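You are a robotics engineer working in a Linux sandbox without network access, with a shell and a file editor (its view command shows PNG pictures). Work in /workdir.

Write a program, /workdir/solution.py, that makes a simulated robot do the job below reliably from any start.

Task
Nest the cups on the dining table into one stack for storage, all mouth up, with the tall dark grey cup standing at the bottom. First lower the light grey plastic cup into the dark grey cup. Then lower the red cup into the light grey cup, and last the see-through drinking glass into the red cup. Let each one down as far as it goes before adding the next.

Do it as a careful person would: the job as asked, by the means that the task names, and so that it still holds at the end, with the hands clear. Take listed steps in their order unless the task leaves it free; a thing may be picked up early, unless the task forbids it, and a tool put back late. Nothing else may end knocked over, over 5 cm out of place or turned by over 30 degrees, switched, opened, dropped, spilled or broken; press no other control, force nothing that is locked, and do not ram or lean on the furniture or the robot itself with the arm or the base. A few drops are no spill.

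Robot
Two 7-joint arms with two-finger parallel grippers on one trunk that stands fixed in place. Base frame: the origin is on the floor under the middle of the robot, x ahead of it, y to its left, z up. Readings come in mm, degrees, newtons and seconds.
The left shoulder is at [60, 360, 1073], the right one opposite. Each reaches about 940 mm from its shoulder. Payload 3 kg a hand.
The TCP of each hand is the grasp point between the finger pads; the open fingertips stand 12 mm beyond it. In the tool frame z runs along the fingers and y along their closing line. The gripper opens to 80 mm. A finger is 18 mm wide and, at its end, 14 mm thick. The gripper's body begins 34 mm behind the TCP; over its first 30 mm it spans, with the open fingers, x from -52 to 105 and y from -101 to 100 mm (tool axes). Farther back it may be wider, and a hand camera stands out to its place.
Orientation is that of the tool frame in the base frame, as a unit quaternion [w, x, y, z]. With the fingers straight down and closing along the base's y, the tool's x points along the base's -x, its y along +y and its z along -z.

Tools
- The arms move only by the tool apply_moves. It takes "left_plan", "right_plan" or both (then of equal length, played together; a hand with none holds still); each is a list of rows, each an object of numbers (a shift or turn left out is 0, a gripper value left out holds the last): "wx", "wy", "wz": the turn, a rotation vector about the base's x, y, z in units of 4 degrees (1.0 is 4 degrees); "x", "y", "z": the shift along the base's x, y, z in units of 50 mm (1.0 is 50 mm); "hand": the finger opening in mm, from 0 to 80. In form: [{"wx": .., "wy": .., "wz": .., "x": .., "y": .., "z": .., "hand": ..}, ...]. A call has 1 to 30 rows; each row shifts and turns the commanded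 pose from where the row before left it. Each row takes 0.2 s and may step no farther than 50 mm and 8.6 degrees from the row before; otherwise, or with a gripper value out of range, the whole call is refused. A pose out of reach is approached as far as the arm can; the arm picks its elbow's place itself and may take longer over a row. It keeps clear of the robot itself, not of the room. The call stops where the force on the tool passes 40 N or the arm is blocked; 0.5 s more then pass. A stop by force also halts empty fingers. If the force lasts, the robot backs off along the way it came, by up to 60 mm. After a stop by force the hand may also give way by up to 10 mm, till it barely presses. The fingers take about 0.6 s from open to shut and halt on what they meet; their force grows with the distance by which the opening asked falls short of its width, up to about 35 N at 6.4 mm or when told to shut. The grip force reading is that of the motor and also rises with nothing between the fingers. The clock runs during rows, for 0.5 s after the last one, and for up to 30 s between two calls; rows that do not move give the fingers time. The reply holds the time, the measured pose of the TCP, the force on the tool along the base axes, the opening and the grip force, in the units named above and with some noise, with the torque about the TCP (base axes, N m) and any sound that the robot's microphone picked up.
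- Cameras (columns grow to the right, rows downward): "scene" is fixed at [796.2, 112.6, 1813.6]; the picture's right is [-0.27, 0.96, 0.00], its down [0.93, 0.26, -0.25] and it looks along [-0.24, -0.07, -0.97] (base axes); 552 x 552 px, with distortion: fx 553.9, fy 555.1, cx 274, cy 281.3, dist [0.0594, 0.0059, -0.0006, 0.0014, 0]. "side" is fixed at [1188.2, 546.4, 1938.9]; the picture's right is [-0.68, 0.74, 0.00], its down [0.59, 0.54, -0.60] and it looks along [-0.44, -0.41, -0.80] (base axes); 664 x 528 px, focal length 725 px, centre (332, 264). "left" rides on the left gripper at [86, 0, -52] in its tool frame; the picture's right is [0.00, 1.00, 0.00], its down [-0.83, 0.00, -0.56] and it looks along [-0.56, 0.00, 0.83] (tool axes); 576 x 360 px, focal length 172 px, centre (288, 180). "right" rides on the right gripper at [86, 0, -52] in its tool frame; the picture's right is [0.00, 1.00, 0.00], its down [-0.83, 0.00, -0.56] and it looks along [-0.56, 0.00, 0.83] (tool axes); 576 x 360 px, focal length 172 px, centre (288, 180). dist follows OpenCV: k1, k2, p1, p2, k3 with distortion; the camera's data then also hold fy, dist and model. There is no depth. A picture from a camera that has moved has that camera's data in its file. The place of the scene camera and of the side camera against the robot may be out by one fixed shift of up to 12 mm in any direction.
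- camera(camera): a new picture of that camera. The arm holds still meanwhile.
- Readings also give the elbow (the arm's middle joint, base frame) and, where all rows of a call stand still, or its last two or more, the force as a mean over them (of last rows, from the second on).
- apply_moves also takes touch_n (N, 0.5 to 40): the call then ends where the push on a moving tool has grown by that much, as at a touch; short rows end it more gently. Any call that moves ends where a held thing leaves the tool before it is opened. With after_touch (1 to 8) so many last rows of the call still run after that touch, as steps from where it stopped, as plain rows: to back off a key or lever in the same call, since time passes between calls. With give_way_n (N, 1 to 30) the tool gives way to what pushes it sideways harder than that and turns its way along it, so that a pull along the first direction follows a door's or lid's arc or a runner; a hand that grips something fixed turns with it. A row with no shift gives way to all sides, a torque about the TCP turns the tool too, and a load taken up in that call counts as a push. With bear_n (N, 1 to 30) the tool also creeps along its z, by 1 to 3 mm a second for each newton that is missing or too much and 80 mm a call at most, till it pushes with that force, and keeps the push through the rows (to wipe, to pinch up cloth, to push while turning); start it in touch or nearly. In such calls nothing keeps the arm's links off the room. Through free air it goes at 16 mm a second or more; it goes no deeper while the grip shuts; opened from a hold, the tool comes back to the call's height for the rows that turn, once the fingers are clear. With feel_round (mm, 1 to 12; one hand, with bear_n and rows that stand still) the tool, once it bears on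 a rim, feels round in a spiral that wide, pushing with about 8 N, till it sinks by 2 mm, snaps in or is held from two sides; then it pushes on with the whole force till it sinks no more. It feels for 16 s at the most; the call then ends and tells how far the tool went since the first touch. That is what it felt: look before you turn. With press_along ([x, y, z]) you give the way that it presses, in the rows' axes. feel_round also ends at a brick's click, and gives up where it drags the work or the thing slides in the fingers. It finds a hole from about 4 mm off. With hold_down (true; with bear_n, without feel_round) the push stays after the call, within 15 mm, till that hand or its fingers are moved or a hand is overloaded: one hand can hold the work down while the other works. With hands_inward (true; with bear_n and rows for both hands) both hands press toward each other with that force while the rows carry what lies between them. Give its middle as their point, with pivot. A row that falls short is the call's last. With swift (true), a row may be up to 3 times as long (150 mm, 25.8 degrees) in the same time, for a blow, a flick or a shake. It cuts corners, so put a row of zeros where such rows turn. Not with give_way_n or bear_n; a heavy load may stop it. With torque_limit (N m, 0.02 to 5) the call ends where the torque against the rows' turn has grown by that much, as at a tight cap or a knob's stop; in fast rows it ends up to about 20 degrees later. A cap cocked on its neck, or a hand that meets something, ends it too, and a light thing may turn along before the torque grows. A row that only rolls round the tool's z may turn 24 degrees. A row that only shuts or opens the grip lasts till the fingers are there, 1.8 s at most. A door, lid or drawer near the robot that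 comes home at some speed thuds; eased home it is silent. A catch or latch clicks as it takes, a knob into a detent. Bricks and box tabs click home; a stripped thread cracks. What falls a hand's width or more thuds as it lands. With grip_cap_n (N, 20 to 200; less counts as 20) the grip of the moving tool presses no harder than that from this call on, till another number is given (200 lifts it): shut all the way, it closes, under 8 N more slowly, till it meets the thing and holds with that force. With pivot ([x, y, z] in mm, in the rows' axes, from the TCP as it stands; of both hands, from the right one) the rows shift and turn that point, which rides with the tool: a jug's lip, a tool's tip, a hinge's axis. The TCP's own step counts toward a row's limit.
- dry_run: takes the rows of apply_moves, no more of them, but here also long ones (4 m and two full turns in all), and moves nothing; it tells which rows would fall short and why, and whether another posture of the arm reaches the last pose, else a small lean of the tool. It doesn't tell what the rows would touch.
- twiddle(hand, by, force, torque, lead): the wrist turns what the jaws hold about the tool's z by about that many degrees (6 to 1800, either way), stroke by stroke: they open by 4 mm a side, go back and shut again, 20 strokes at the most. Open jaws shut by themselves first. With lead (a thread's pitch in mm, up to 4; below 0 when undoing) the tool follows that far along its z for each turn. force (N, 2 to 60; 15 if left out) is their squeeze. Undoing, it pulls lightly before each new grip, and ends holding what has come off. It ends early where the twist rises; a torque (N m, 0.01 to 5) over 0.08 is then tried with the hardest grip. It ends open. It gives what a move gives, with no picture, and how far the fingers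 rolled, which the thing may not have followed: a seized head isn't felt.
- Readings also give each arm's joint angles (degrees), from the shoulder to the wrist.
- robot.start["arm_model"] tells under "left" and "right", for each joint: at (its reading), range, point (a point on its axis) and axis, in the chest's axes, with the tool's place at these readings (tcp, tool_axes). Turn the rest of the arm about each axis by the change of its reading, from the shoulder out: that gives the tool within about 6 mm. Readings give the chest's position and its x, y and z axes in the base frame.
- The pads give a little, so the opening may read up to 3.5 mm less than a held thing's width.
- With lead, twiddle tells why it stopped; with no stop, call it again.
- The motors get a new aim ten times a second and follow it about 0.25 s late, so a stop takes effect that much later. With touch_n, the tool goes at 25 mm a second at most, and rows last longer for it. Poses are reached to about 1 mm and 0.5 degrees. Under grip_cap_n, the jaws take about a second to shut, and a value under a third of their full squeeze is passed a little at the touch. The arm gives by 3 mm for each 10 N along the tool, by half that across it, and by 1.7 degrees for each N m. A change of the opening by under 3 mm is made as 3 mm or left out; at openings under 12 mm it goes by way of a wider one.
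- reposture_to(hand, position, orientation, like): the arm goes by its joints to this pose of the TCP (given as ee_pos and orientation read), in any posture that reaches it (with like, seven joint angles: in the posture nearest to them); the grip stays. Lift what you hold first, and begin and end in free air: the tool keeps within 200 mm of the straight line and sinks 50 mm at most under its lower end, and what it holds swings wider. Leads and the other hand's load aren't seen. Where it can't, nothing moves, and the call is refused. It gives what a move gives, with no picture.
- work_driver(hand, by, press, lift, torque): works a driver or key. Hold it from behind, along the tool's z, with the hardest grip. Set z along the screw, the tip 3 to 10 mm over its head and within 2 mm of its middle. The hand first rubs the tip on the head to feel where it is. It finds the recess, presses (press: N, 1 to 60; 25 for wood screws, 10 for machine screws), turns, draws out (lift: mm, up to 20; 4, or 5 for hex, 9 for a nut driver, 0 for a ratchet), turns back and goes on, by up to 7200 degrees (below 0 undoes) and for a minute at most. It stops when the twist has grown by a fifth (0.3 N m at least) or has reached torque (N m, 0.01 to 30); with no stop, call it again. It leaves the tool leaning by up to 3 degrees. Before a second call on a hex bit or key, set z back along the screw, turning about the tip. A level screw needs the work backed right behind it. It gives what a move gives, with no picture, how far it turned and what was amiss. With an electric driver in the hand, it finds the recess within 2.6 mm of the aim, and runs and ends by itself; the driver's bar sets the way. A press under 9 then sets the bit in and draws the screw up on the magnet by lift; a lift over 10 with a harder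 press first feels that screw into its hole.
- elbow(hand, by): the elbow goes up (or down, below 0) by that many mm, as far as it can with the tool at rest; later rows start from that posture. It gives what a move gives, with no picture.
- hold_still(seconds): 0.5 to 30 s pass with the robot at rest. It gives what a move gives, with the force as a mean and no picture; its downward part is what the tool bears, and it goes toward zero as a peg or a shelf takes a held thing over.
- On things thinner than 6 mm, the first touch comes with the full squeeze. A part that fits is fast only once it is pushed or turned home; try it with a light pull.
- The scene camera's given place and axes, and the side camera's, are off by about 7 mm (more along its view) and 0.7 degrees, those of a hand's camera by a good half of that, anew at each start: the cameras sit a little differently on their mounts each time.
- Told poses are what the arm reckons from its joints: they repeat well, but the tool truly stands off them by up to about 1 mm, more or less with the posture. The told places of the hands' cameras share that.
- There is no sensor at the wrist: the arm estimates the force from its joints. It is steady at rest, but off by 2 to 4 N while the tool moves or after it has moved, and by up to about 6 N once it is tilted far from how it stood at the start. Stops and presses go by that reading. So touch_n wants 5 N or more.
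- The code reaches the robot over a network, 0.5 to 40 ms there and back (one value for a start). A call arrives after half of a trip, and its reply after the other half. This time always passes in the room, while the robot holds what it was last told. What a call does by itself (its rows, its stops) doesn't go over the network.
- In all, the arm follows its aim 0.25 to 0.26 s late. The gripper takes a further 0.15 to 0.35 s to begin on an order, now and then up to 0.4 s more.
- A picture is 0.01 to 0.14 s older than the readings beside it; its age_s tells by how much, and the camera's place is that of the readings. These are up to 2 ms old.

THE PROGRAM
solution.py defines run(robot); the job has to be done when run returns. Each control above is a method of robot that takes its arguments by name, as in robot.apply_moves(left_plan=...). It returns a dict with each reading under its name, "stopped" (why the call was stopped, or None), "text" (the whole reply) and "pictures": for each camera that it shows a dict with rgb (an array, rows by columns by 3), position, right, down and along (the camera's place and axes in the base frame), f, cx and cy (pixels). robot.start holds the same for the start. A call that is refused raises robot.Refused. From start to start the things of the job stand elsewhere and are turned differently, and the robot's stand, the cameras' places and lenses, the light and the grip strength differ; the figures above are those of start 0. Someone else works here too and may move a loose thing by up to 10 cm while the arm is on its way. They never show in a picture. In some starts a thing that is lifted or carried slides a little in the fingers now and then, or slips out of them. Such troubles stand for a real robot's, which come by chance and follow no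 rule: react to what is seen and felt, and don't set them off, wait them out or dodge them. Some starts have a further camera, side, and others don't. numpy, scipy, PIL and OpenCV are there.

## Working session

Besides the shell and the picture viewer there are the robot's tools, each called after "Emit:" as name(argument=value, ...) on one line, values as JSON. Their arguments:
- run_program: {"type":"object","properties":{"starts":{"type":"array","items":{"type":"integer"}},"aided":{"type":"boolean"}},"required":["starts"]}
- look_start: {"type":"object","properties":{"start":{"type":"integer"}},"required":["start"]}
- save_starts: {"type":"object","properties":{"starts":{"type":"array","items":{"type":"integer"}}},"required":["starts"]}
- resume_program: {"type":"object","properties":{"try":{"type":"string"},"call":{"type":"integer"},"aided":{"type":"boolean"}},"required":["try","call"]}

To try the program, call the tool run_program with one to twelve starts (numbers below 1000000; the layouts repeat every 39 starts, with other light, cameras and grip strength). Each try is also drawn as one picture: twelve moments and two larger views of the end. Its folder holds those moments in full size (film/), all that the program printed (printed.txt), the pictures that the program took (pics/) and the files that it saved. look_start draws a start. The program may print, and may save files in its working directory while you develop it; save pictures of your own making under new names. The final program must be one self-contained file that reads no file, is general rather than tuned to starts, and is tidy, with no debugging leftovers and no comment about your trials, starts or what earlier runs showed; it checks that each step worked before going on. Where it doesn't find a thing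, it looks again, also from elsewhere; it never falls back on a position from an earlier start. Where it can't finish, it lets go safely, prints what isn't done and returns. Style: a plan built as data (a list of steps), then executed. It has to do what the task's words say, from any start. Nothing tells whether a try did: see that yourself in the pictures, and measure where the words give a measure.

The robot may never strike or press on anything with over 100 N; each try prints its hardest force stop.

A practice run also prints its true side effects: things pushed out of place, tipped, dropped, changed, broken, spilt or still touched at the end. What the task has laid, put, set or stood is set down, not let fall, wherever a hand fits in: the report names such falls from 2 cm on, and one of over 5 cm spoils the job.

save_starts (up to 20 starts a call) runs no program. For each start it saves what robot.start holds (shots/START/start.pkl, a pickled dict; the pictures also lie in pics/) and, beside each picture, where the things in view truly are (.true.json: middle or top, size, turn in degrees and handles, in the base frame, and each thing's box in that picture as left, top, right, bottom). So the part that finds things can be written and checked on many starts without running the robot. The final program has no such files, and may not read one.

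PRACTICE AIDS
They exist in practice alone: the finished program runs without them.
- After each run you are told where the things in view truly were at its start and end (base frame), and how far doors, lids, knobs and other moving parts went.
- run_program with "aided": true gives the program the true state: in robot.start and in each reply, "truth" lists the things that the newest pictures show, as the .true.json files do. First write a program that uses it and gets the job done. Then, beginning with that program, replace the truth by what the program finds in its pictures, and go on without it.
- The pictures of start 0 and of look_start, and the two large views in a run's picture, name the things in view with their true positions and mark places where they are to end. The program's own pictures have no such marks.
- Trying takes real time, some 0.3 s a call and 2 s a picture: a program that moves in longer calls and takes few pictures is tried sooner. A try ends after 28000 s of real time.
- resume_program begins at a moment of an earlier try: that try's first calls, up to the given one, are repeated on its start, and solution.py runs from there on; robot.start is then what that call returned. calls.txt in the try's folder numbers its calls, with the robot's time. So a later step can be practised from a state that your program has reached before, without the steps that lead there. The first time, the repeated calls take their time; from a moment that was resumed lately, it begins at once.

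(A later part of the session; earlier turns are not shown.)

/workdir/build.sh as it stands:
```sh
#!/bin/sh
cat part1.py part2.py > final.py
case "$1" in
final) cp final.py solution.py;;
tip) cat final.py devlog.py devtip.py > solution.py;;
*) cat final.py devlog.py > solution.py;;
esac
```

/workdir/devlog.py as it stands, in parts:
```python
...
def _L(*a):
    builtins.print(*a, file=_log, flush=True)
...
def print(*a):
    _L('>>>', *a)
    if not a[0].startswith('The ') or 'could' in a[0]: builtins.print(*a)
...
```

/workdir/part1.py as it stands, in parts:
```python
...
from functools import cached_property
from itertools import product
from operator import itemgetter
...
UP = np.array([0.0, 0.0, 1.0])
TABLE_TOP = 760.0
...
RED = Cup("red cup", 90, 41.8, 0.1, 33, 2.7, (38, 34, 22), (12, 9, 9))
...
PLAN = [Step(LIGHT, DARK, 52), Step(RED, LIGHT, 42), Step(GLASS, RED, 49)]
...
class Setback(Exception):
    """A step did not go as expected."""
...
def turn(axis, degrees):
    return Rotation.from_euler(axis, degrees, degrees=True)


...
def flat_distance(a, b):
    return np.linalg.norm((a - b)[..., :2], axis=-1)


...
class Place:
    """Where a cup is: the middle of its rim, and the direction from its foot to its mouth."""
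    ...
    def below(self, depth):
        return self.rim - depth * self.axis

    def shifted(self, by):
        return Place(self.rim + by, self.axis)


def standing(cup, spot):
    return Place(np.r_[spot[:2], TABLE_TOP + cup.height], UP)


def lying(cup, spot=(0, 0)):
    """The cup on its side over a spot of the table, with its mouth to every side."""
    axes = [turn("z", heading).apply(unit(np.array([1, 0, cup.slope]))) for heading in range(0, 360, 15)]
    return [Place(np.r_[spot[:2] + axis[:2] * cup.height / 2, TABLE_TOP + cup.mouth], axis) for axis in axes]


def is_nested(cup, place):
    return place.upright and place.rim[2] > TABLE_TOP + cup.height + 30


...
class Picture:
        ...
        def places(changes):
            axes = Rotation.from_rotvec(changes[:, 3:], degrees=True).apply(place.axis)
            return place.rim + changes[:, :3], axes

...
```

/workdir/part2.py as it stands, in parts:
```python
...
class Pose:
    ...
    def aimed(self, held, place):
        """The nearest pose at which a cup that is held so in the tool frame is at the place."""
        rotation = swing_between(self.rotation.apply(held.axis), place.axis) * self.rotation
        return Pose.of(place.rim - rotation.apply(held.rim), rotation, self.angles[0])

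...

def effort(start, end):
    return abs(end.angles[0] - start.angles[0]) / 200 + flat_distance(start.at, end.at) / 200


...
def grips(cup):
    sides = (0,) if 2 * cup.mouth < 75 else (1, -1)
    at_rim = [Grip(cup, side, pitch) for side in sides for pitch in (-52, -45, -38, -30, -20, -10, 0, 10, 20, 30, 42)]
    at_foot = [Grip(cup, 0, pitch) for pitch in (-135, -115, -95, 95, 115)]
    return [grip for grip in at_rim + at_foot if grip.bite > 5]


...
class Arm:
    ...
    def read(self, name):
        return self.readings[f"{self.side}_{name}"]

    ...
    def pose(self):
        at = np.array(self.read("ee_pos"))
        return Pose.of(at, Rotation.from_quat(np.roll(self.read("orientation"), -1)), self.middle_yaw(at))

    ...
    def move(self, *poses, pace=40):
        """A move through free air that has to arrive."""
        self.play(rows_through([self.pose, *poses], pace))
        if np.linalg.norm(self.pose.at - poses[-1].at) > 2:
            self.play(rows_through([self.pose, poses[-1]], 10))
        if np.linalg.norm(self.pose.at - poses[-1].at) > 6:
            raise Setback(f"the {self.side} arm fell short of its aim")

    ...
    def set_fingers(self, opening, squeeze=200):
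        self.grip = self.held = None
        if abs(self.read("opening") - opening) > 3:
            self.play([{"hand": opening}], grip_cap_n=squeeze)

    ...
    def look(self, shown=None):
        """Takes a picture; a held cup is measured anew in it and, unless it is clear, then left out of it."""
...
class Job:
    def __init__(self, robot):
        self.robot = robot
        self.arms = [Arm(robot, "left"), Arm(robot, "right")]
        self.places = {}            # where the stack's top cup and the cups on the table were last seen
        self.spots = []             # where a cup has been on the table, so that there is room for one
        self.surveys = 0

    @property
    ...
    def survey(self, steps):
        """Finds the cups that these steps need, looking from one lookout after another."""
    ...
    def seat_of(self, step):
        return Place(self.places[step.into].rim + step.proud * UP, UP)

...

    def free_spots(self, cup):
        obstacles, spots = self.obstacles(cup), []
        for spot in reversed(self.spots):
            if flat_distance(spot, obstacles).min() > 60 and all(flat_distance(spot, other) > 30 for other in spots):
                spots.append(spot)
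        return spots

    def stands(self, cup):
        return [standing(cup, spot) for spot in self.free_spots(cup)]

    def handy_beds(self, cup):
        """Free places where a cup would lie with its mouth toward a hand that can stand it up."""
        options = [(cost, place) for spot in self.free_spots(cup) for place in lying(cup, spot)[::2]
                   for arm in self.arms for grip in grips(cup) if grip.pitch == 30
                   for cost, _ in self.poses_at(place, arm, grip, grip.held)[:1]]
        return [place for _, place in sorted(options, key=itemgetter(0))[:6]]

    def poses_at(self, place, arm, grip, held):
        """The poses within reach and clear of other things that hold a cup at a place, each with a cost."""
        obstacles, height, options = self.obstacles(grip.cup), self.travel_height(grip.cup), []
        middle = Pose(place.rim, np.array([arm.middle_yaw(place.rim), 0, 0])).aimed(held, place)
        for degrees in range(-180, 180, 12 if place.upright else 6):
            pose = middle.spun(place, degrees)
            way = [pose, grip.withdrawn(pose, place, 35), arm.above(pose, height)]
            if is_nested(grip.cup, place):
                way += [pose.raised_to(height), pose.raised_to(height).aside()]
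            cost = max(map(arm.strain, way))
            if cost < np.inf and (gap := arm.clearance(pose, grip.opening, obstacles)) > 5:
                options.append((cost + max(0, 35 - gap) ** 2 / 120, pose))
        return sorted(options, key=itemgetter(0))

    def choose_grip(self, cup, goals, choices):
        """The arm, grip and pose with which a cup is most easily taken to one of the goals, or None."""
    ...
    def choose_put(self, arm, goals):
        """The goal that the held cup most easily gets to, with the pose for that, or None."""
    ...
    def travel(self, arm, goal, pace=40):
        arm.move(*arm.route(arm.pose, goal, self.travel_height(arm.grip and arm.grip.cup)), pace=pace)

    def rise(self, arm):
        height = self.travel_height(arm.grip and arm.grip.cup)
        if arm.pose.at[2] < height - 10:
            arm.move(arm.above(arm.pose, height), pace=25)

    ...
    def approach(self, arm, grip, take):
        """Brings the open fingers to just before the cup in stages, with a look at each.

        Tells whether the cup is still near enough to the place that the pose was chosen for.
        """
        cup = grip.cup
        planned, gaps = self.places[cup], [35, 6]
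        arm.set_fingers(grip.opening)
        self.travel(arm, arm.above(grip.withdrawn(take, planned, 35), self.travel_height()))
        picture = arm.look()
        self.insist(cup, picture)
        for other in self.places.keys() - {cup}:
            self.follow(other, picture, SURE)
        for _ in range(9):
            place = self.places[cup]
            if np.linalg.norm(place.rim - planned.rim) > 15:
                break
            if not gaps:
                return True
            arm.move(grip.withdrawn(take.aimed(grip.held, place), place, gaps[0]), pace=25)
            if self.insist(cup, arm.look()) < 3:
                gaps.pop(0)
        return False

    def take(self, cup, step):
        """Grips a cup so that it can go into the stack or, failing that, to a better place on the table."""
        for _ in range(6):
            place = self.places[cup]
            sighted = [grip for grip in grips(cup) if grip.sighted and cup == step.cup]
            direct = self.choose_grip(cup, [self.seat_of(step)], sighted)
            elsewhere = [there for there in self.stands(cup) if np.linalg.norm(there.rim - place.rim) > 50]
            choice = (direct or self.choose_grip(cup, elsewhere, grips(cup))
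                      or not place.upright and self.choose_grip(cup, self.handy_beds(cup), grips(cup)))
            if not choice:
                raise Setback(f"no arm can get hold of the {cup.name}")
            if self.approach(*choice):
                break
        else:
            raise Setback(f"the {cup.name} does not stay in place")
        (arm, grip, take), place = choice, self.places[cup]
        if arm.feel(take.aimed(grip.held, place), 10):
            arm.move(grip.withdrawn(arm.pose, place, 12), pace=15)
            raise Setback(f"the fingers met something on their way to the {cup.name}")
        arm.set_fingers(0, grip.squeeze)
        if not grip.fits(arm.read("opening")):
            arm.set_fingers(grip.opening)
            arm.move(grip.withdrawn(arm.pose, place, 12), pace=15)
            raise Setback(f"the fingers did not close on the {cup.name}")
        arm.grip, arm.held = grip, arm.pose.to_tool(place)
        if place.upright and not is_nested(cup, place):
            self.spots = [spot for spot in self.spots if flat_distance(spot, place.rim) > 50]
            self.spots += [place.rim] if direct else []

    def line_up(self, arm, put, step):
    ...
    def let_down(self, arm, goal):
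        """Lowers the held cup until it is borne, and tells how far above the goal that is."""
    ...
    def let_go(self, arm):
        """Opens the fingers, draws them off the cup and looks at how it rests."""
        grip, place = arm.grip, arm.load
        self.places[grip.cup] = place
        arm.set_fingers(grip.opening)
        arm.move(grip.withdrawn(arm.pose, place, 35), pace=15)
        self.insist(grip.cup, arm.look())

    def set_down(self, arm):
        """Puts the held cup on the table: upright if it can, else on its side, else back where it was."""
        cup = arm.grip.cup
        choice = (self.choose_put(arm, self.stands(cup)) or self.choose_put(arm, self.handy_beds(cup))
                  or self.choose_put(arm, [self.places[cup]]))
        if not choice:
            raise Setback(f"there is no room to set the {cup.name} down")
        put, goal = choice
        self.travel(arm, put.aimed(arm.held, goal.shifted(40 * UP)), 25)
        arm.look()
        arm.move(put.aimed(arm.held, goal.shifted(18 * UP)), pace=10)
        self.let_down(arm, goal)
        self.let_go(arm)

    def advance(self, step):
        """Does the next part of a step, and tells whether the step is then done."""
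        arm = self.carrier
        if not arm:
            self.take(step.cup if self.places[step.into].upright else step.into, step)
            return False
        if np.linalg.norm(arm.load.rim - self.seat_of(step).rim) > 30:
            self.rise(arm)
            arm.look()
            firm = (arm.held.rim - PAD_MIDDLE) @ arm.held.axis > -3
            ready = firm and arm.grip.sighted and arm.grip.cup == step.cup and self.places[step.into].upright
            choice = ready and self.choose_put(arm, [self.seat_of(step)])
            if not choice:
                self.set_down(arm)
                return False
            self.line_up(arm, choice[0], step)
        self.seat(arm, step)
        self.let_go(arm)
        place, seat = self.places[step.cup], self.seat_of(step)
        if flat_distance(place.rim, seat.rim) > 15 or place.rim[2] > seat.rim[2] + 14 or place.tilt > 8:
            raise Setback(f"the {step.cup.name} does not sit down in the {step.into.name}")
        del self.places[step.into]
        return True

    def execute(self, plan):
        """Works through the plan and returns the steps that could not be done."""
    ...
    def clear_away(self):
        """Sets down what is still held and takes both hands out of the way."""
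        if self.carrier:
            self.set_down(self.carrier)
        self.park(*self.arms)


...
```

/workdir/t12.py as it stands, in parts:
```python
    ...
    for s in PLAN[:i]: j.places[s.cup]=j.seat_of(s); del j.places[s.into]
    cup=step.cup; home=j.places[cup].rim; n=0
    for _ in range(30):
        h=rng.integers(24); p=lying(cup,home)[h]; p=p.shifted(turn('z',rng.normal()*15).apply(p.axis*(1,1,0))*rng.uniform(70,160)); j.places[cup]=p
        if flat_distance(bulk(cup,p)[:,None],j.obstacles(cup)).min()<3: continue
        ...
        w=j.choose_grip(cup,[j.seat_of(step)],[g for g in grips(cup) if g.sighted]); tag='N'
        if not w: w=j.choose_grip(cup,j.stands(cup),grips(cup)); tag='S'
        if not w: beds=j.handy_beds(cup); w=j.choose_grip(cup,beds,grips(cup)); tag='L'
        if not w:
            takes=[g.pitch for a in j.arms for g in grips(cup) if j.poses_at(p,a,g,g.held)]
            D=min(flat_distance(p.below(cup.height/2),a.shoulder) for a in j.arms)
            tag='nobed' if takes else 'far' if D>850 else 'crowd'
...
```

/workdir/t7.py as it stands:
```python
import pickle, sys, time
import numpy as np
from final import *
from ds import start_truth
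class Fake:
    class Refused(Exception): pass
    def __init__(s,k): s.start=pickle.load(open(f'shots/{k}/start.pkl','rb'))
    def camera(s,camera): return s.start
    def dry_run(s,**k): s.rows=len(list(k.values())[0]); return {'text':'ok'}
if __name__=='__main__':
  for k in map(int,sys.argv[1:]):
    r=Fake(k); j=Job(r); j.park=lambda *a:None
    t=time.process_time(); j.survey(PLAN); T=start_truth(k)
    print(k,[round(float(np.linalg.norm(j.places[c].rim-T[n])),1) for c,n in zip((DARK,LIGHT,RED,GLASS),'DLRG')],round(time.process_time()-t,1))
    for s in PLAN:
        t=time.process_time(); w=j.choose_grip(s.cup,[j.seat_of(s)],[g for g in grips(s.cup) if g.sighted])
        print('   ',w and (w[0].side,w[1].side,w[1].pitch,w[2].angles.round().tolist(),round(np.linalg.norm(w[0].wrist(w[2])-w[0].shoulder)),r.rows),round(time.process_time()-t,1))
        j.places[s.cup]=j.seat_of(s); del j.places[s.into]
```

```bash
cd /workdir && export OMP_NUM_THREADS=1 OPENBLAS_NUM_THREADS=1 && sed -i 's/return \[place for _, place in sorted(options, key=itemgetter(0))\[:6\]\]/return [place for cost, place in options if cost < 9]/' part2.py && python3 - <<'EOF'
s=open('/workdir/part2.py').read()
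a=s.index('        options = [(cost, place) for spot in self.free_spots'); b=s.index('    def poses_at')
s=s[:a]+'''        hands = [(arm, grip) for arm in self.arms for grip in grips(cup) if grip.pitch == 30]
        return [place for spot in self.free_spots(cup) for place in lying(cup, spot)[::2]
                if any(cost < 9 for arm, grip in hands for cost, _ in self.poses_at(place, arm, grip, grip.held))]

'''+s[b:]
open('/workdir/part2.py','w').write(s)
EOF
./build.sh; time (python3 t12.py 0 > v/a.txt & python3 t12.py 1 > v/b.txt; wait); cat v/a.txt v/b.txt | grep -v "far [0-9]"
```

```text
0 light nobed 90 680 3 [-95] 8
2 drink nobed 120 846 7 [-95, 95] 191
4 light nobed 330 748 1 [-115, 115] 5
4 drink crowd 45 803 10 [] 243
6 light nobed 0 747 0 [-95, 95, -115, 115] 80
6 light nobed 60 699 1 [-135, -115, -95, 95, 115, 115] 7
6 light nobed 60 692 1 [-135, -115, -95, 95, 115, 115] 5
6 light nobed 15 743 0 [-95, 95, -115, 115] 79
8 light nobed 330 844 4 [-135, -115, 115] 34
8 drink nobed 15 838 6 [-135, -115, 115] 293
8 drink nobed 15 899 6 [-135, -115, 115] 264
12 light crowd 90 554 3 [] 13
22 light nobed 345 821 5 [-95, 95] 60
22 drink nobed 315 869 7 [-135, -115, -95, 95, 115] 344
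34 drink nobed 255 845 9 [-95] 450
38 drink nobed 315 844 7 [-135, -115, -95, 95, 115] 273
38 drink nobed 120 756 5 [-115, -95, 95, 115] 109
[(('drink', 'L'), 45), (('drink', 'S'), 17), (('drink', 'crowd'), 1), (('drink', 'far'), 10), (('drink', 'nobed'), 7), (('light', 'L'), 19), (('light', 'N'), 31), (('light', 'S'), 21), (('light', 'crowd'), 1), (('light', 'nobed'), 8), (('red c', 'L'), 43), (('red c', 'N'), 23), (('red c', 'S'), 14)]
1 light crowd 30 803 2 [] 36
1 light crowd 0 846 2 [] 4
1 drink nobed 330 856 5 [-135, -115, -95, 95, 115] 262
1 drink nobed 150 762 4 [-95, 95] 77
3 light nobed 30 717 5 [-115, 115] 33
3 light crowd 0 806 3 [] 8
7 drink nobed 345 920 7 [-135] 382
15 light nobed 45 788 3 [-95, 95] 48
21 light crowd 210 374 3 [] 32
21 light crowd 345 571 2 [] 40
31 light crowd 0 818 2 [] 30
31 drink nobed 315 868 6 [-135, -115, -95, 95, 115] 296
31 drink nobed 315 887 6 [-115, 115] 277
33 drink nobed 330 907 10 [-135] 360
37 drink nobed 0 915 9 [-135] 372
[(('drink', 'L'), 43), (('drink', 'S'), 16), (('drink', 'far'), 10), (('drink', 'nobed'), 7), (('light', 'L'), 29), (('light', 'N'), 26), (('light', 'S'), 13), (('light', 'crowd'), 6), (('light', 'nobed'), 2), (('red c', 'L'), 34), (('red c', 'N'), 31), (('red c', 'S'), 11)]
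real	7m44.512s
user	14m51.199s
sys	0m0.752s
```

```bash
cd /workdir && export OMP_NUM_THREADS=1 OPENBLAS_NUM_THREADS=1 && python3 - <<'EOF'
s=open('part1.py').read()
def rep(a,b):
    global s
    assert s.count(a)==1,(s.count(a),a); s=s.replace(a,b)
rep('import product','import combinations, product')
open('part1.py','w').write(s)
s=open('part2.py').read()
a=s.index('    def free_spots(self'); b=s.index('    def poses_at')
s=s[:a]+'''    def free(self, cup, spots):
        """Those of the spots that have room for a cup, without near repeats."""
        obstacles, free = self.obstacles(cup), []
        for spot in spots:
            if flat_distance(spot, obstacles).min() > 60 and all(flat_distance(spot, p) > 35 for p in free + self.shunned):
                free.append(spot)
        return free

    def rests(self, cup):
        """Lists of places on the table for a cup, best first: upright, or lying ready to be stood up."""
        between = [(a + b) / 2 for a, b in combinations(self.spots, 2) if flat_distance(a, b) > 100]
        choices = [self.free(cup, self.spots[::-1]), self.free(cup, between)]
        hands = [(arm, grip) for arm in self.arms for grip in grips(cup) if grip.pitch == 30]
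        for spots in choices:
            yield [standing(cup, spot) for spot in spots]
        for spots in choices:
            yield [place for spot in spots for place in lying(cup, spot)[::2]
                   if any(cost < 12 for arm, grip in hands for cost, _ in self.poses_at(place, arm, grip, grip.held))]

'''+s[b:]
rep('''        self.surveys = 0
''','''        self.shunned = []           # spots that are too far away or have something on them
        self.surveys = 0
''')
rep('''            place = self.places[cup]
            sighted = [grip for grip in grips(cup) if grip.sighted and cup == step.cup]
            direct = self.choose_grip(cup, [self.seat_of(step)], sighted)
            elsewhere = [there for there in self.stands(cup) if np.linalg.norm(there.rim - place.rim) > 50]
            choice = (direct or self.choose_grip(cup, elsewhere, grips(cup))
                      or not place.upright and self.choose_grip(cup, self.handy_beds(cup), grips(cup)))
''','''            sighted = [grip for grip in grips(cup) if grip.sighted and cup == step.cup]
            choice = self.choose_grip(cup, [self.seat_of(step)], sighted)
            if not choice and self.places[cup].upright:
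                self.shunned.append(self.places[cup].rim)
            choice = choice or first(self.choose_grip(cup, goals, grips(cup)) for goals in self.rests(cup))
''')
rep('''        if place.upright and not is_nested(cup, place):
            self.spots = [spot for spot in self.spots if flat_distance(spot, place.rim) > 50]
            self.spots += [place.rim] if direct else []
''','''        self.spots.append(place.below(cup.height / 2))
''')
a=s.index('    def set_down(self'); b=s.index('    def advance')
s=s[:a]+'''    def set_down(self, arm):
        """Puts the held cup on the table, if need be back where it was."""
        cup = arm.grip.cup
        for _ in range(4):
            choice = first(self.choose_put(arm, goals) for goals in chain(self.rests(cup), [[self.places[cup]]]))
            if not choice:
                break
            put, goal = choice
            self.travel(arm, put.aimed(arm.held, goal.shifted(65 * UP)), 25)
            arm.look()
            arm.move(put.aimed(arm.held, goal.shifted(55 * UP)), pace=10)
            if self.let_down(arm, goal) < 9:
                return self.let_go(arm)
            self.shunned.append(goal.below(cup.height / 2))
        raise Setback(f"there is no room to set the {cup.name} down")

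'''+s[b:]
rep('''def effort(start, end):''','''def first(options):
    return next(filter(None, options), None)


def effort(start, end):''')
open('part2.py','w').write(s)
s=open('part1.py').read()
rep('import combinations,','import chain, combinations,')
open('part1.py','w').write(s)
s=open('t12.py').read()
rep('''        if not w: w=j.choose_grip(cup,j.stands(cup),grips(cup)); tag='S'
        if not w: beds=j.handy_beds(cup); w=j.choose_grip(cup,beds,grips(cup)); tag='L'
''','''        if not w:
            for tag,beds in zip(('S','S2','L','L2'),j.rests(cup)):
                w=j.choose_grip(cup,beds,grips(cup))
                if w: break
''')
rep("    cup=step.cup; home","    cup=step.cup\n    if cup==RED: continue\n    home")
open('t12.py','w').write(s)
EOF
./build.sh; time (python3 t12.py 0 > v/a.txt & python3 t12.py 1 > v/b.txt; wait); cat v/a.txt v/b.txt | grep -v "far [0-9]"
```

```text
4 light nobed 330 748 8 [-115, 115] 5
12 light crowd 90 554 12 [] 13
22 drink nobed 135 781 15 [-95, -95, 95] 147
[(('drink', 'L'), 41), (('drink', 'L2'), 4), (('drink', 'S'), 20), (('drink', 'far'), 14), (('drink', 'nobed'), 1), (('light', 'L'), 20), (('light', 'L2'), 6), (('light', 'N'), 31), (('light', 'S'), 21), (('light', 'crowd'), 1), (('light', 'nobed'), 1)]
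1 light crowd 30 803 3 [] 36
1 light crowd 0 846 5 [] 4
3 light nobed 30 717 9 [-115, 115] 33
3 light crowd 0 806 12 [] 8
13 drink nobed 15 875 18 [-135] 239
15 light nobed 45 788 3 [-95, 95] 48
15 drink nobed 15 876 18 [-135] 229
15 drink nobed 0 882 19 [-135] 236
21 light crowd 210 374 2 [] 32
21 light crowd 345 571 2 [] 40
31 light crowd 0 818 4 [] 30
33 drink crowd 45 839 23 [] 256
[(('drink', 'L'), 40), (('drink', 'L2'), 1), (('drink', 'S'), 17), (('drink', 'crowd'), 1), (('drink', 'far'), 14), (('drink', 'nobed'), 3), (('light', 'L'), 29), (('light', 'N'), 26), (('light', 'S'), 13), (('light', 'crowd'), 6), (('light', 'nobed'), 2)]
real	6m43.358s
user	12m58.597s
sys	0m0.487s
```

```bash
cd /workdir && ./build.sh tip && python3 -c "import ast;ast.parse(open('solution.py').read())" && grep -c . solution.py && grep "far [0-9]" v/a.txt v/b.txt | awk '{print $4,$5}' | sort -k2 -n | tr '\n' ';'
```

```text
906
45 863;60 866;105 867;75 895;285 910;45 913;285 919;75 921;315 923;45 925;30 929;0 931;30 933;330 934;315 942;15 945;45 945;15 946;330 946;30 951;45 952;345 955;30 965;0 969;15 980;0 992;0 996;345 999;
```

Emit:
run_program(starts=[110,111,112,113,114,115], aided=true)

```text
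start 110: the program ran to its end; ended at 184 s after 127 calls; force stops 0; side effects: none; picture: runs/009_start110/film.png
truly, at the start (base frame, mm): plastic cup middle [634.0, 105.0, 814.0], turned -66.0 degrees; tall plastic cup middle [477.0, 158.0, 824.0], turned -23.0 degrees; plastic cup middle [689.0, 315.0, 805.0], turned -166.0 degrees; drinking glass middle [783.0, -28.0, 813.0], turned 112.0 degrees; lid middle [664.0, 440.0, 816.0], turned 135.0 degrees; modelling clay tub middle [664.0, 440.0, 789.0], turned 135.0 degrees; bottle cap middle [379.0, 219.0, 767.0], turned 135.0 degrees; charging cable middle [579.0, 470.0, 740.0]
truly, at the end (base frame, mm): plastic cup middle [478.0, 159.0, 885.0], turned -55.0 degrees; tall plastic cup middle [478.0, 159.0, 824.0], turned -24.0 degrees; plastic cup middle [478.0, 159.0, 936.0], turned 159.0 degrees; drinking glass middle [478.0, 159.0, 978.0], turned 55.0 degrees; lid middle [664.0, 440.0, 816.0], turned 135.0 degrees
truly, parts that move: keyboard delete key slides from 0 (shut) to 2 (open) mm: -0 at the start, -0 to -0 on the way, -0 at the end; keyboard zero key slides from 0 (shut) to 2 (open) mm: -0 at the start, -0 to -0 on the way, -0 at the end; keyboard nine key slides from 0 (shut) to 2 (open) mm: -0 at the start, -0 to -0 on the way, -0 at the end; keyboard p key slides from 0 (shut) to 2 (open) mm: -0 at the start, -0 to -0 on the way, -0 at the end; keyboard enter key slides from 0 (shut) to 2 (open) mm: -0 at the start, -0 to -0 on the way, -0 at the end; keyboard eight key slides from 0 (shut) to 2 (open) mm: -0 at the start, -0 to -0 on the way, -0 at the end; keyboard shift key slides from 0 (shut) to 2 (open) mm: -0 at the start, -0 to -0 on the way, -0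 at the end; keyboard seven key slides from 0 (shut) to 2 (open) mm: -0 at the start, -0 to -0 on the way, -0 at the end
tip red cup 152
undone 0

start 111: the program ran to its end; ended at 184 s after 123 calls; force stops 0; side effects: none; picture: runs/009_start111/film.png
truly, at the start (base frame, mm): plastic cup middle [646.0, 94.0, 814.0], turned 152.0 degrees; tall plastic cup middle [521.0, 197.0, 824.0], turned 135.0 degrees; plastic cup middle [745.0, 332.0, 805.0], turned 18.0 degrees; drinking glass middle [763.0, -30.0, 813.0], turned -115.0 degrees; bottle cap middle [415.0, 254.0, 767.0], turned 135.0 degrees
truly, at the end (base frame, mm): plastic cup middle [522.0, 200.0, 884.0], turned 133.0 degrees; tall plastic cup middle [522.0, 200.0, 824.0], turned 128.0 degrees; plastic cup middle [522.0, 200.0, 935.0], turned 20.0 degrees; drinking glass middle [522.0, 200.0, 978.0], turned -114.0 degrees
truly, parts that move: keyboard delete key slides from 0 (shut) to 2 (open) mm: -0 at the start, -0 to -0 on the way, -0 at the end; keyboard zero key slides from 0 (shut) to 2 (open) mm: -0 at the start, -0 to -0 on the way, -0 at the end; keyboard p key slides from 0 (shut) to 2 (open) mm: -0 at the start, -0 to -0 on the way, -0 at the end; keyboard nine key slides from 0 (shut) to 2 (open) mm: -0 at the start, -0 to -0 on the way, -0 at the end; keyboard eight key slides from 0 (shut) to 2 (open) mm: -0 at the start, -0 to -0 on the way, -0 at the end; keyboard o key slides from 0 (shut) to 2 (open) mm: -0 at the start, -0 to -0 on the way, -0 at the end; keyboard enter key slides from 0 (shut) to 2 (open) mm: -0 at the start, -0 to -0 on the way, -0 at the end; keyboard seven key slides from 0 (shut) to 2 (open) mm: -0 at the start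, -0 to -0 on the way, -0 at the end
tip light grey cup 174
undone 0

start 112: the program ran to its end; ended at 184 s after 128 calls; force stops 0; side effects: none; picture: runs/009_start112/film.png
truly, at the start (base frame, mm): plastic cup middle [627.0, 118.0, 814.0], turned -94.0 degrees; tall plastic cup middle [521.0, 197.0, 824.0], turned 135.0 degrees; plastic cup middle [704.0, 247.0, 805.0], turned 42.0 degrees; drinking glass middle [889.0, -136.0, 813.0], turned -142.0 degrees; lid middle [699.0, 476.0, 816.0], turned 135.0 degrees; bottle cap middle [415.0, 254.0, 767.0], turned 135.0 degrees; modelling clay tub middle [699.0, 476.0, 789.0], turned 135.0 degrees; charging cable middle [614.0, 505.0, 740.0]
truly, at the end (base frame, mm): plastic cup middle [522.0, 195.0, 884.0], turned -128.0 degrees; tall plastic cup middle [521.0, 195.0, 824.0], turned 124.0 degrees; plastic cup middle [522.0, 194.0, 935.0], turned 47.0 degrees; drinking glass middle [522.0, 194.0, 977.0], turned -142.0 degrees
truly, parts that move: keyboard delete key slides from 0 (shut) to 2 (open) mm: -0 at the start, -0 to -0 on the way, -0 at the end; keyboard zero key slides from 0 (shut) to 2 (open) mm: -0 at the start, -0 to -0 on the way, -0 at the end; keyboard nine key slides from 0 (shut) to 2 (open) mm: -0 at the start, -0 to -0 on the way, -0 at the end; keyboard p key slides from 0 (shut) to 2 (open) mm: -0 at the start, -0 to -0 on the way, -0 at the end; keyboard eight key slides from 0 (shut) to 2 (open) mm: -0 at the start, -0 to -0 on the way, -0 at the end; keyboard enter key slides from 0 (shut) to 2 (open) mm: -0 at the start, -0 to -0 on the way, -0 at the end; keyboard shift key slides from 0 (shut) to 2 (open) mm: -0 at the start, -0 to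 -0 on the way, -0 at the end; keyboard three key slides from 0 (shut) to 2 (open) mm: -0 at the start, -0 to -0 on the way, -0 at the end
tip red cup -145
undone 0

start 113: the program ran to its end; ended at 183 s after 120 calls; force stops 0; side effects: none; picture: runs/009_start113/film.png
truly, at the start (base frame, mm): plastic cup middle [708.0, 20.0, 814.0], turned -15.0 degrees; tall plastic cup middle [521.0, 126.0, 824.0], turned 135.0 degrees; plastic cup middle [740.0, 282.0, 805.0], turned 112.0 degrees; drinking glass middle [907.0, -167.0, 813.0], turned 113.0 degrees; lid middle [699.0, 405.0, 816.0], turned 135.0 degrees; modelling clay tub middle [699.0, 405.0, 789.0], turned 135.0 degrees; bottle cap middle [415.0, 183.0, 767.0], turned 135.0 degrees; charging cable middle [614.0, 434.0, 740.0]
truly, at the end (base frame, mm): plastic cup middle [523.0, 128.0, 885.0], turned -9.0 degrees; tall plastic cup middle [523.0, 128.0, 824.0], turned 131.0 degrees; plastic cup middle [523.0, 128.0, 936.0], turned 94.0 degrees; drinking glass middle [523.0, 128.0, 978.0], turned 87.0 degrees
truly, parts that move: keyboard delete key slides from 0 (shut) to 2 (open) mm: -0 at the start, -0 to -0 on the way, -0 at the end; keyboard zero key slides from 0 (shut) to 2 (open) mm: -0 at the start, -0 to -0 on the way, -0 at the end; keyboard nine key slides from 0 (shut) to 2 (open) mm: -0 at the start, -0 to -0 on the way, -0 at the end; keyboard eight key slides from 0 (shut) to 2 (open) mm: -0 at the start, -0 to -0 on the way, -0 at the end; keyboard p key slides from 0 (shut) to 2 (open) mm: -0 at the start, -0 to -0 on the way, -0 at the end; keyboard seven key slides from 0 (shut) to 2 (open) mm: -0 at the start, -0 to -0 on the way, -0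 at the end; keyboard o key slides from 0 (shut) to 2 (open) mm: -0 at the start, -0 to -0 on the way, -0 at the end; keyboard six key slides from 0 (shut) to 2 (open) mm: -0 at the start, -0 to -0 on the way, -0 at the end
tip light grey cup 104
undone 0

start 114: the program ran to its end; ended at 195 s after 130 calls; force stops 0; side effects: none; picture: runs/009_start114/film.png
truly, at the start (base frame, mm): plastic cup middle [628.0, 45.0, 814.0], turned 74.0 degrees; tall plastic cup middle [465.0, 180.0, 824.0], turned 124.0 degrees; plastic cup middle [700.0, 276.0, 805.0], turned -66.0 degrees; drinking glass middle [824.0, -139.0, 813.0], turned 104.0 degrees; lid middle [664.0, 440.0, 816.0], turned 135.0 degrees; modelling clay tub middle [664.0, 440.0, 789.0], turned 135.0 degrees
truly, at the end (base frame, mm): plastic cup middle [466.0, 180.0, 885.0], turned 49.0 degrees; tall plastic cup middle [466.0, 180.0, 824.0], turned 121.0 degrees; plastic cup middle [467.0, 180.0, 937.0], turned -99.0 degrees; drinking glass middle [467.0, 180.0, 979.0], turned 105.0 degrees; lid middle [664.0, 440.0, 816.0], turned 135.0 degrees
truly, parts that move: keyboard delete key slides from 0 (shut) to 2 (open) mm: -0 at the start, -0 to -0 on the way, -0 at the end; keyboard zero key slides from 0 (shut) to 2 (open) mm: -0 at the start, -0 to -0 on the way, -0 at the end; keyboard nine key slides from 0 (shut) to 2 (open) mm: -0 at the start, -0 to -0 on the way, -0 at the end; keyboard eight key slides from 0 (shut) to 2 (open) mm: -0 at the start, -0 to -0 on the way, -0 at the end; keyboard p key slides from 0 (shut) to 2 (open) mm: -0 at the start, -0 to -0 on the way, -0 at the end; keyboard o key slides from 0 (shut) to 2 (open) mm: -0 at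 the start, -0 to -0 on the way, -0 at the end; keyboard seven key slides from 0 (shut) to 2 (open) mm: -0 at the start, -0 to -0 on the way, -0 at the end; keyboard enter key slides from 0 (shut) to 2 (open) mm: -0 at the start, -0 to -0 on the way, -0 at the end
tip red cup -71
undone 0

start 115: the program ran to its end; ended at 189 s after 123 calls; force stops 0; side effects: none; picture: runs/009_start115/film.png
truly, at the start (base frame, mm): plastic cup middle [708.0, 5.0, 814.0], turned -27.0 degrees; tall plastic cup middle [573.0, 74.0, 824.0], turned 21.0 degrees; plastic cup middle [780.0, 238.0, 805.0], turned 68.0 degrees; drinking glass middle [884.0, -182.0, 813.0], turned -174.0 degrees; bottle cap middle [450.0, 148.0, 767.0], turned 135.0 degrees; lid middle [735.0, 370.0, 816.0], turned 135.0 degrees
truly, at the end (base frame, mm): plastic cup middle [572.0, 74.0, 885.0], turned 20.0 degrees; tall plastic cup middle [572.0, 74.0, 824.0], turned 24.0 degrees; plastic cup middle [572.0, 74.0, 936.0], turned 61.0 degrees; drinking glass middle [572.0, 74.0, 978.0], turned 130.0 degrees
truly, parts that move: keyboard delete key slides from 0 (shut) to 2 (open) mm: -0 at the start, -0 to -0 on the way, -0 at the end; keyboard zero key slides from 0 (shut) to 2 (open) mm: -0 at the start, -0 to -0 on the way, -0 at the end; keyboard nine key slides from 0 (shut) to 2 (open) mm: -0 at the start, -0 to -0 on the way, -0 at the end; keyboard eight key slides from 0 (shut) to 2 (open) mm: -0 at the start, -0 to -0 on the way, -0 at the end; keyboard seven key slides from 0 (shut) to 2 (open) mm: -0 at the start, -0 to -0 on the way, -0 at the end; keyboard p key slides from 0 (shut) to 2 (open) mm: -0 at the start, -0 to -0 on the way, -0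 at the end; keyboard o key slides from 0 (shut) to 2 (open) mm: -0 at the start, -0 to -0 on the way, -0 at the end; keyboard enter key slides from 0 (shut) to 2 (open) mm: -0 at the start, -0 to -0 on the way, -0 at the end
tip light grey cup 69
undone 0
```

```bash
cd /workdir && for s in 110 111 112 113 114 115; do echo == $s; grep -e TIP -e survey\ { -e 'choose [lr]' -e '>>>' runs/009_start$s/log.txt | sed -n '/TIP/,$p' | cut -c1-170 | head -6; done
```

```text
== 110
TIP red cup 151.62819786488336
         choose left side1 pitch0 @[721.0, 343.0, 831.0][-49.0, -6.0, -0.0] stretch 590 0.4s
         survey {'red ': 'P[636.0, 359.9, 850.0]t0.0', 'ligh': 'P[479.5, 159.4, 941.8]t0.0', 'drin': 'P[786.0, -25.4, 865.0]t0.0'} 7.6s
         choose left side-1 pitch0 @[604.0, 339.0, 831.0][-57.0, 6.0, 0.0] stretch 442 0.3s
>>> The red cup is in the light grey cup.
         choose right side0 pitch-20 @[788.0, -33.0, 849.0][189.0, -0.0, 20.0] stretch 650 0.2s
== 111
TIP light grey cup 173.98849884792855
         choose left side1 pitch0 @[684.0, 109.0, 849.0][-69.0, -5.0, -0.0] stretch 597 0.7s
         survey {'red ': 'P[746.7, 334.5, 850.0]t0.0', 'dark': 'P[522.0, 197.1, 888.0]t0.0', 'ligh': 'P[575.1, 104.5, 868.0]t0.0', 'drin': 'P[763.8, -28.5, 865.0]t0.0'} 1
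         choose right side1 pitch10 @[543.0, 83.0, 850.0][123.0, -5.0, -10.0] stretch 547 0.4s
>>> The light grey cup is in the dark grey cup.
         choose left side1 pitch0 @[776.0, 360.0, 831.0][-47.0, -6.0, 0.0] stretch 645 0.3s
== 112
TIP red cup -145.19604384612626
         choose left side1 pitch0 @[736.0, 268.0, 831.0][-55.0, -6.0, -0.0] stretch 610 0.4s
         survey {'red ': 'P[642.7, 206.2, 850.0]t0.0', 'ligh': 'P[523.2, 193.9, 940.6]t0.0', 'drin': 'P[894.9, -142.1, 865.0]t0.0'} 9.2s
         choose left side1 pitch-10 @[658.0, 241.0, 832.0][-23.0, -6.0, 10.0] stretch 564 0.4s
>>> The red cup is in the light grey cup.
         choose right side0 pitch-38 @[893.0, -143.0, 854.0][192.0, 0.0, 38.0] stretch 673 0.2s
== 113
TIP light grey cup 103.91721400981919
         choose left side-1 pitch0 @[672.0, 9.0, 849.0][-73.0, 5.0, -0.0] stretch 606 0.6s
         survey {'red ': 'P[741.5, 282.8, 850.0]t0.0', 'dark': 'P[522.6, 125.8, 888.0]t0.0', 'ligh': 'P[693.6, 87.9, 868.0]t0.0', 'drin': 'P[906.3, -165.8, 865.0]t0.0'} 1
         choose left side1 pitch0 @[730.0, 102.0, 849.0][-68.0, -5.0, -0.0] stretch 642 0.4s
>>> The light grey cup is in the dark grey cup.
         choose left side1 pitch0 @[772.0, 307.0, 831.0][-51.0, -6.0, 0.0] stretch 642 0.3s
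== 114
TIP red cup -70.76281603914728
         choose left side1 pitch0 @[733.0, 297.0, 831.0][-53.0, -6.0, 0.0] stretch 604 0.5s
         survey {'red ': 'P[732.8, 216.2, 850.0]t0.0', 'ligh': 'P[465.9, 179.2, 940.8]t0.0', 'drin': 'P[828.0, -143.0, 865.0]t0.0'} 11.6s
         choose left side1 pitch0 @[765.0, 237.0, 831.0][-57.0, -6.0, -0.0] stretch 644 0.4s
>>> The red cup is in the light grey cup.
         choose right side0 pitch-20 @[827.0, -143.0, 849.0][181.0, -0.0, 20.0] stretch 648 0.2s
== 115
TIP light grey cup 68.84631788683492
         choose right side1 pitch0 @[682.0, -12.0, 849.0][122.0, -5.0, 0.0] stretch 609 0.6s
         survey {'red ': 'P[781.4, 235.8, 850.0]t0.0', 'dark': 'P[575.7, 75.1, 888.0]t0.0', 'ligh': 'P[740.1, 79.9, 868.0]t0.0', 'drin': 'P[883.3, -186.9, 865.0]t0.0'} 12
         choose left side-1 pitch0 @[715.0, 109.0, 849.0][-139.0, 5.0, -0.0] stretch 599 0.4s
>>> The light grey cup is in the dark grey cup.
         choose left side-1 pitch0 @[746.0, 221.0, 831.0][-67.0, 6.0, -0.0] stretch 597 0.4s
```

```bash
cd /workdir && cat > devtip.py <<'EOF'

def _run(robot):
    rng = np.random.default_rng(int(abs(sum(robot.start['left_ee_pos'])) * 10) + SALT)
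    k = int(rng.choice(WHICH)); cup = PLAN[k].cup
    job = Job(robot); job.survey(PLAN)
    if k: job.execute(PLAN[:k])
    place = job.places[cup]; ob = job.obstacles(cup)
    for _ in range(40):
        heading = rng.uniform(-180, 180); d = turn('z', heading).apply([1, 0, 0])
        if min(flat_distance(place.rim + d * s, ob).min() for s in (60, 120)) < 45 or (d[0] + d[1] < -0.5 and abs(place.rim[1]) < 200): continue
        axis = d * np.sin(0.66) + UP * np.cos(0.66)
        goal = Place(np.r_[place.rim[:2] + 10 * d[:2], TABLE_TOP + 24] + axis * cup.height, axis)
        if job.choose_grip(cup, [goal], [g for g in grips(cup) if g.sighted]): break
    builtins.print('tip', cup.name, round(heading)); _L('TIP', cup.name, heading)
    job.seat_of = lambda step: goal
    try:
        job.take(cup, PLAN[k]); del job.seat_of
        arm = job.carrier; grip = arm.grip
        put = job.choose_put(arm, [goal])[0]; job.travel(arm, put, 25)
        arm.set_fingers(grip.opening); arm.move(arm.pose.shifted(axis * 50), pace=30); job.rise(arm)
    except Setback as e: _L(e)
    job.__dict__.pop('seat_of', None)
    _L('TIPPED'); job.survey(PLAN[k:])
    undone = job.execute(PLAN[k:]); job.clear_away(); builtins.print('undone', len(undone))
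SALT, WHICH = 0, [0, 1, 2]
EOF
./build.sh tip
```

```text
(no output)
```

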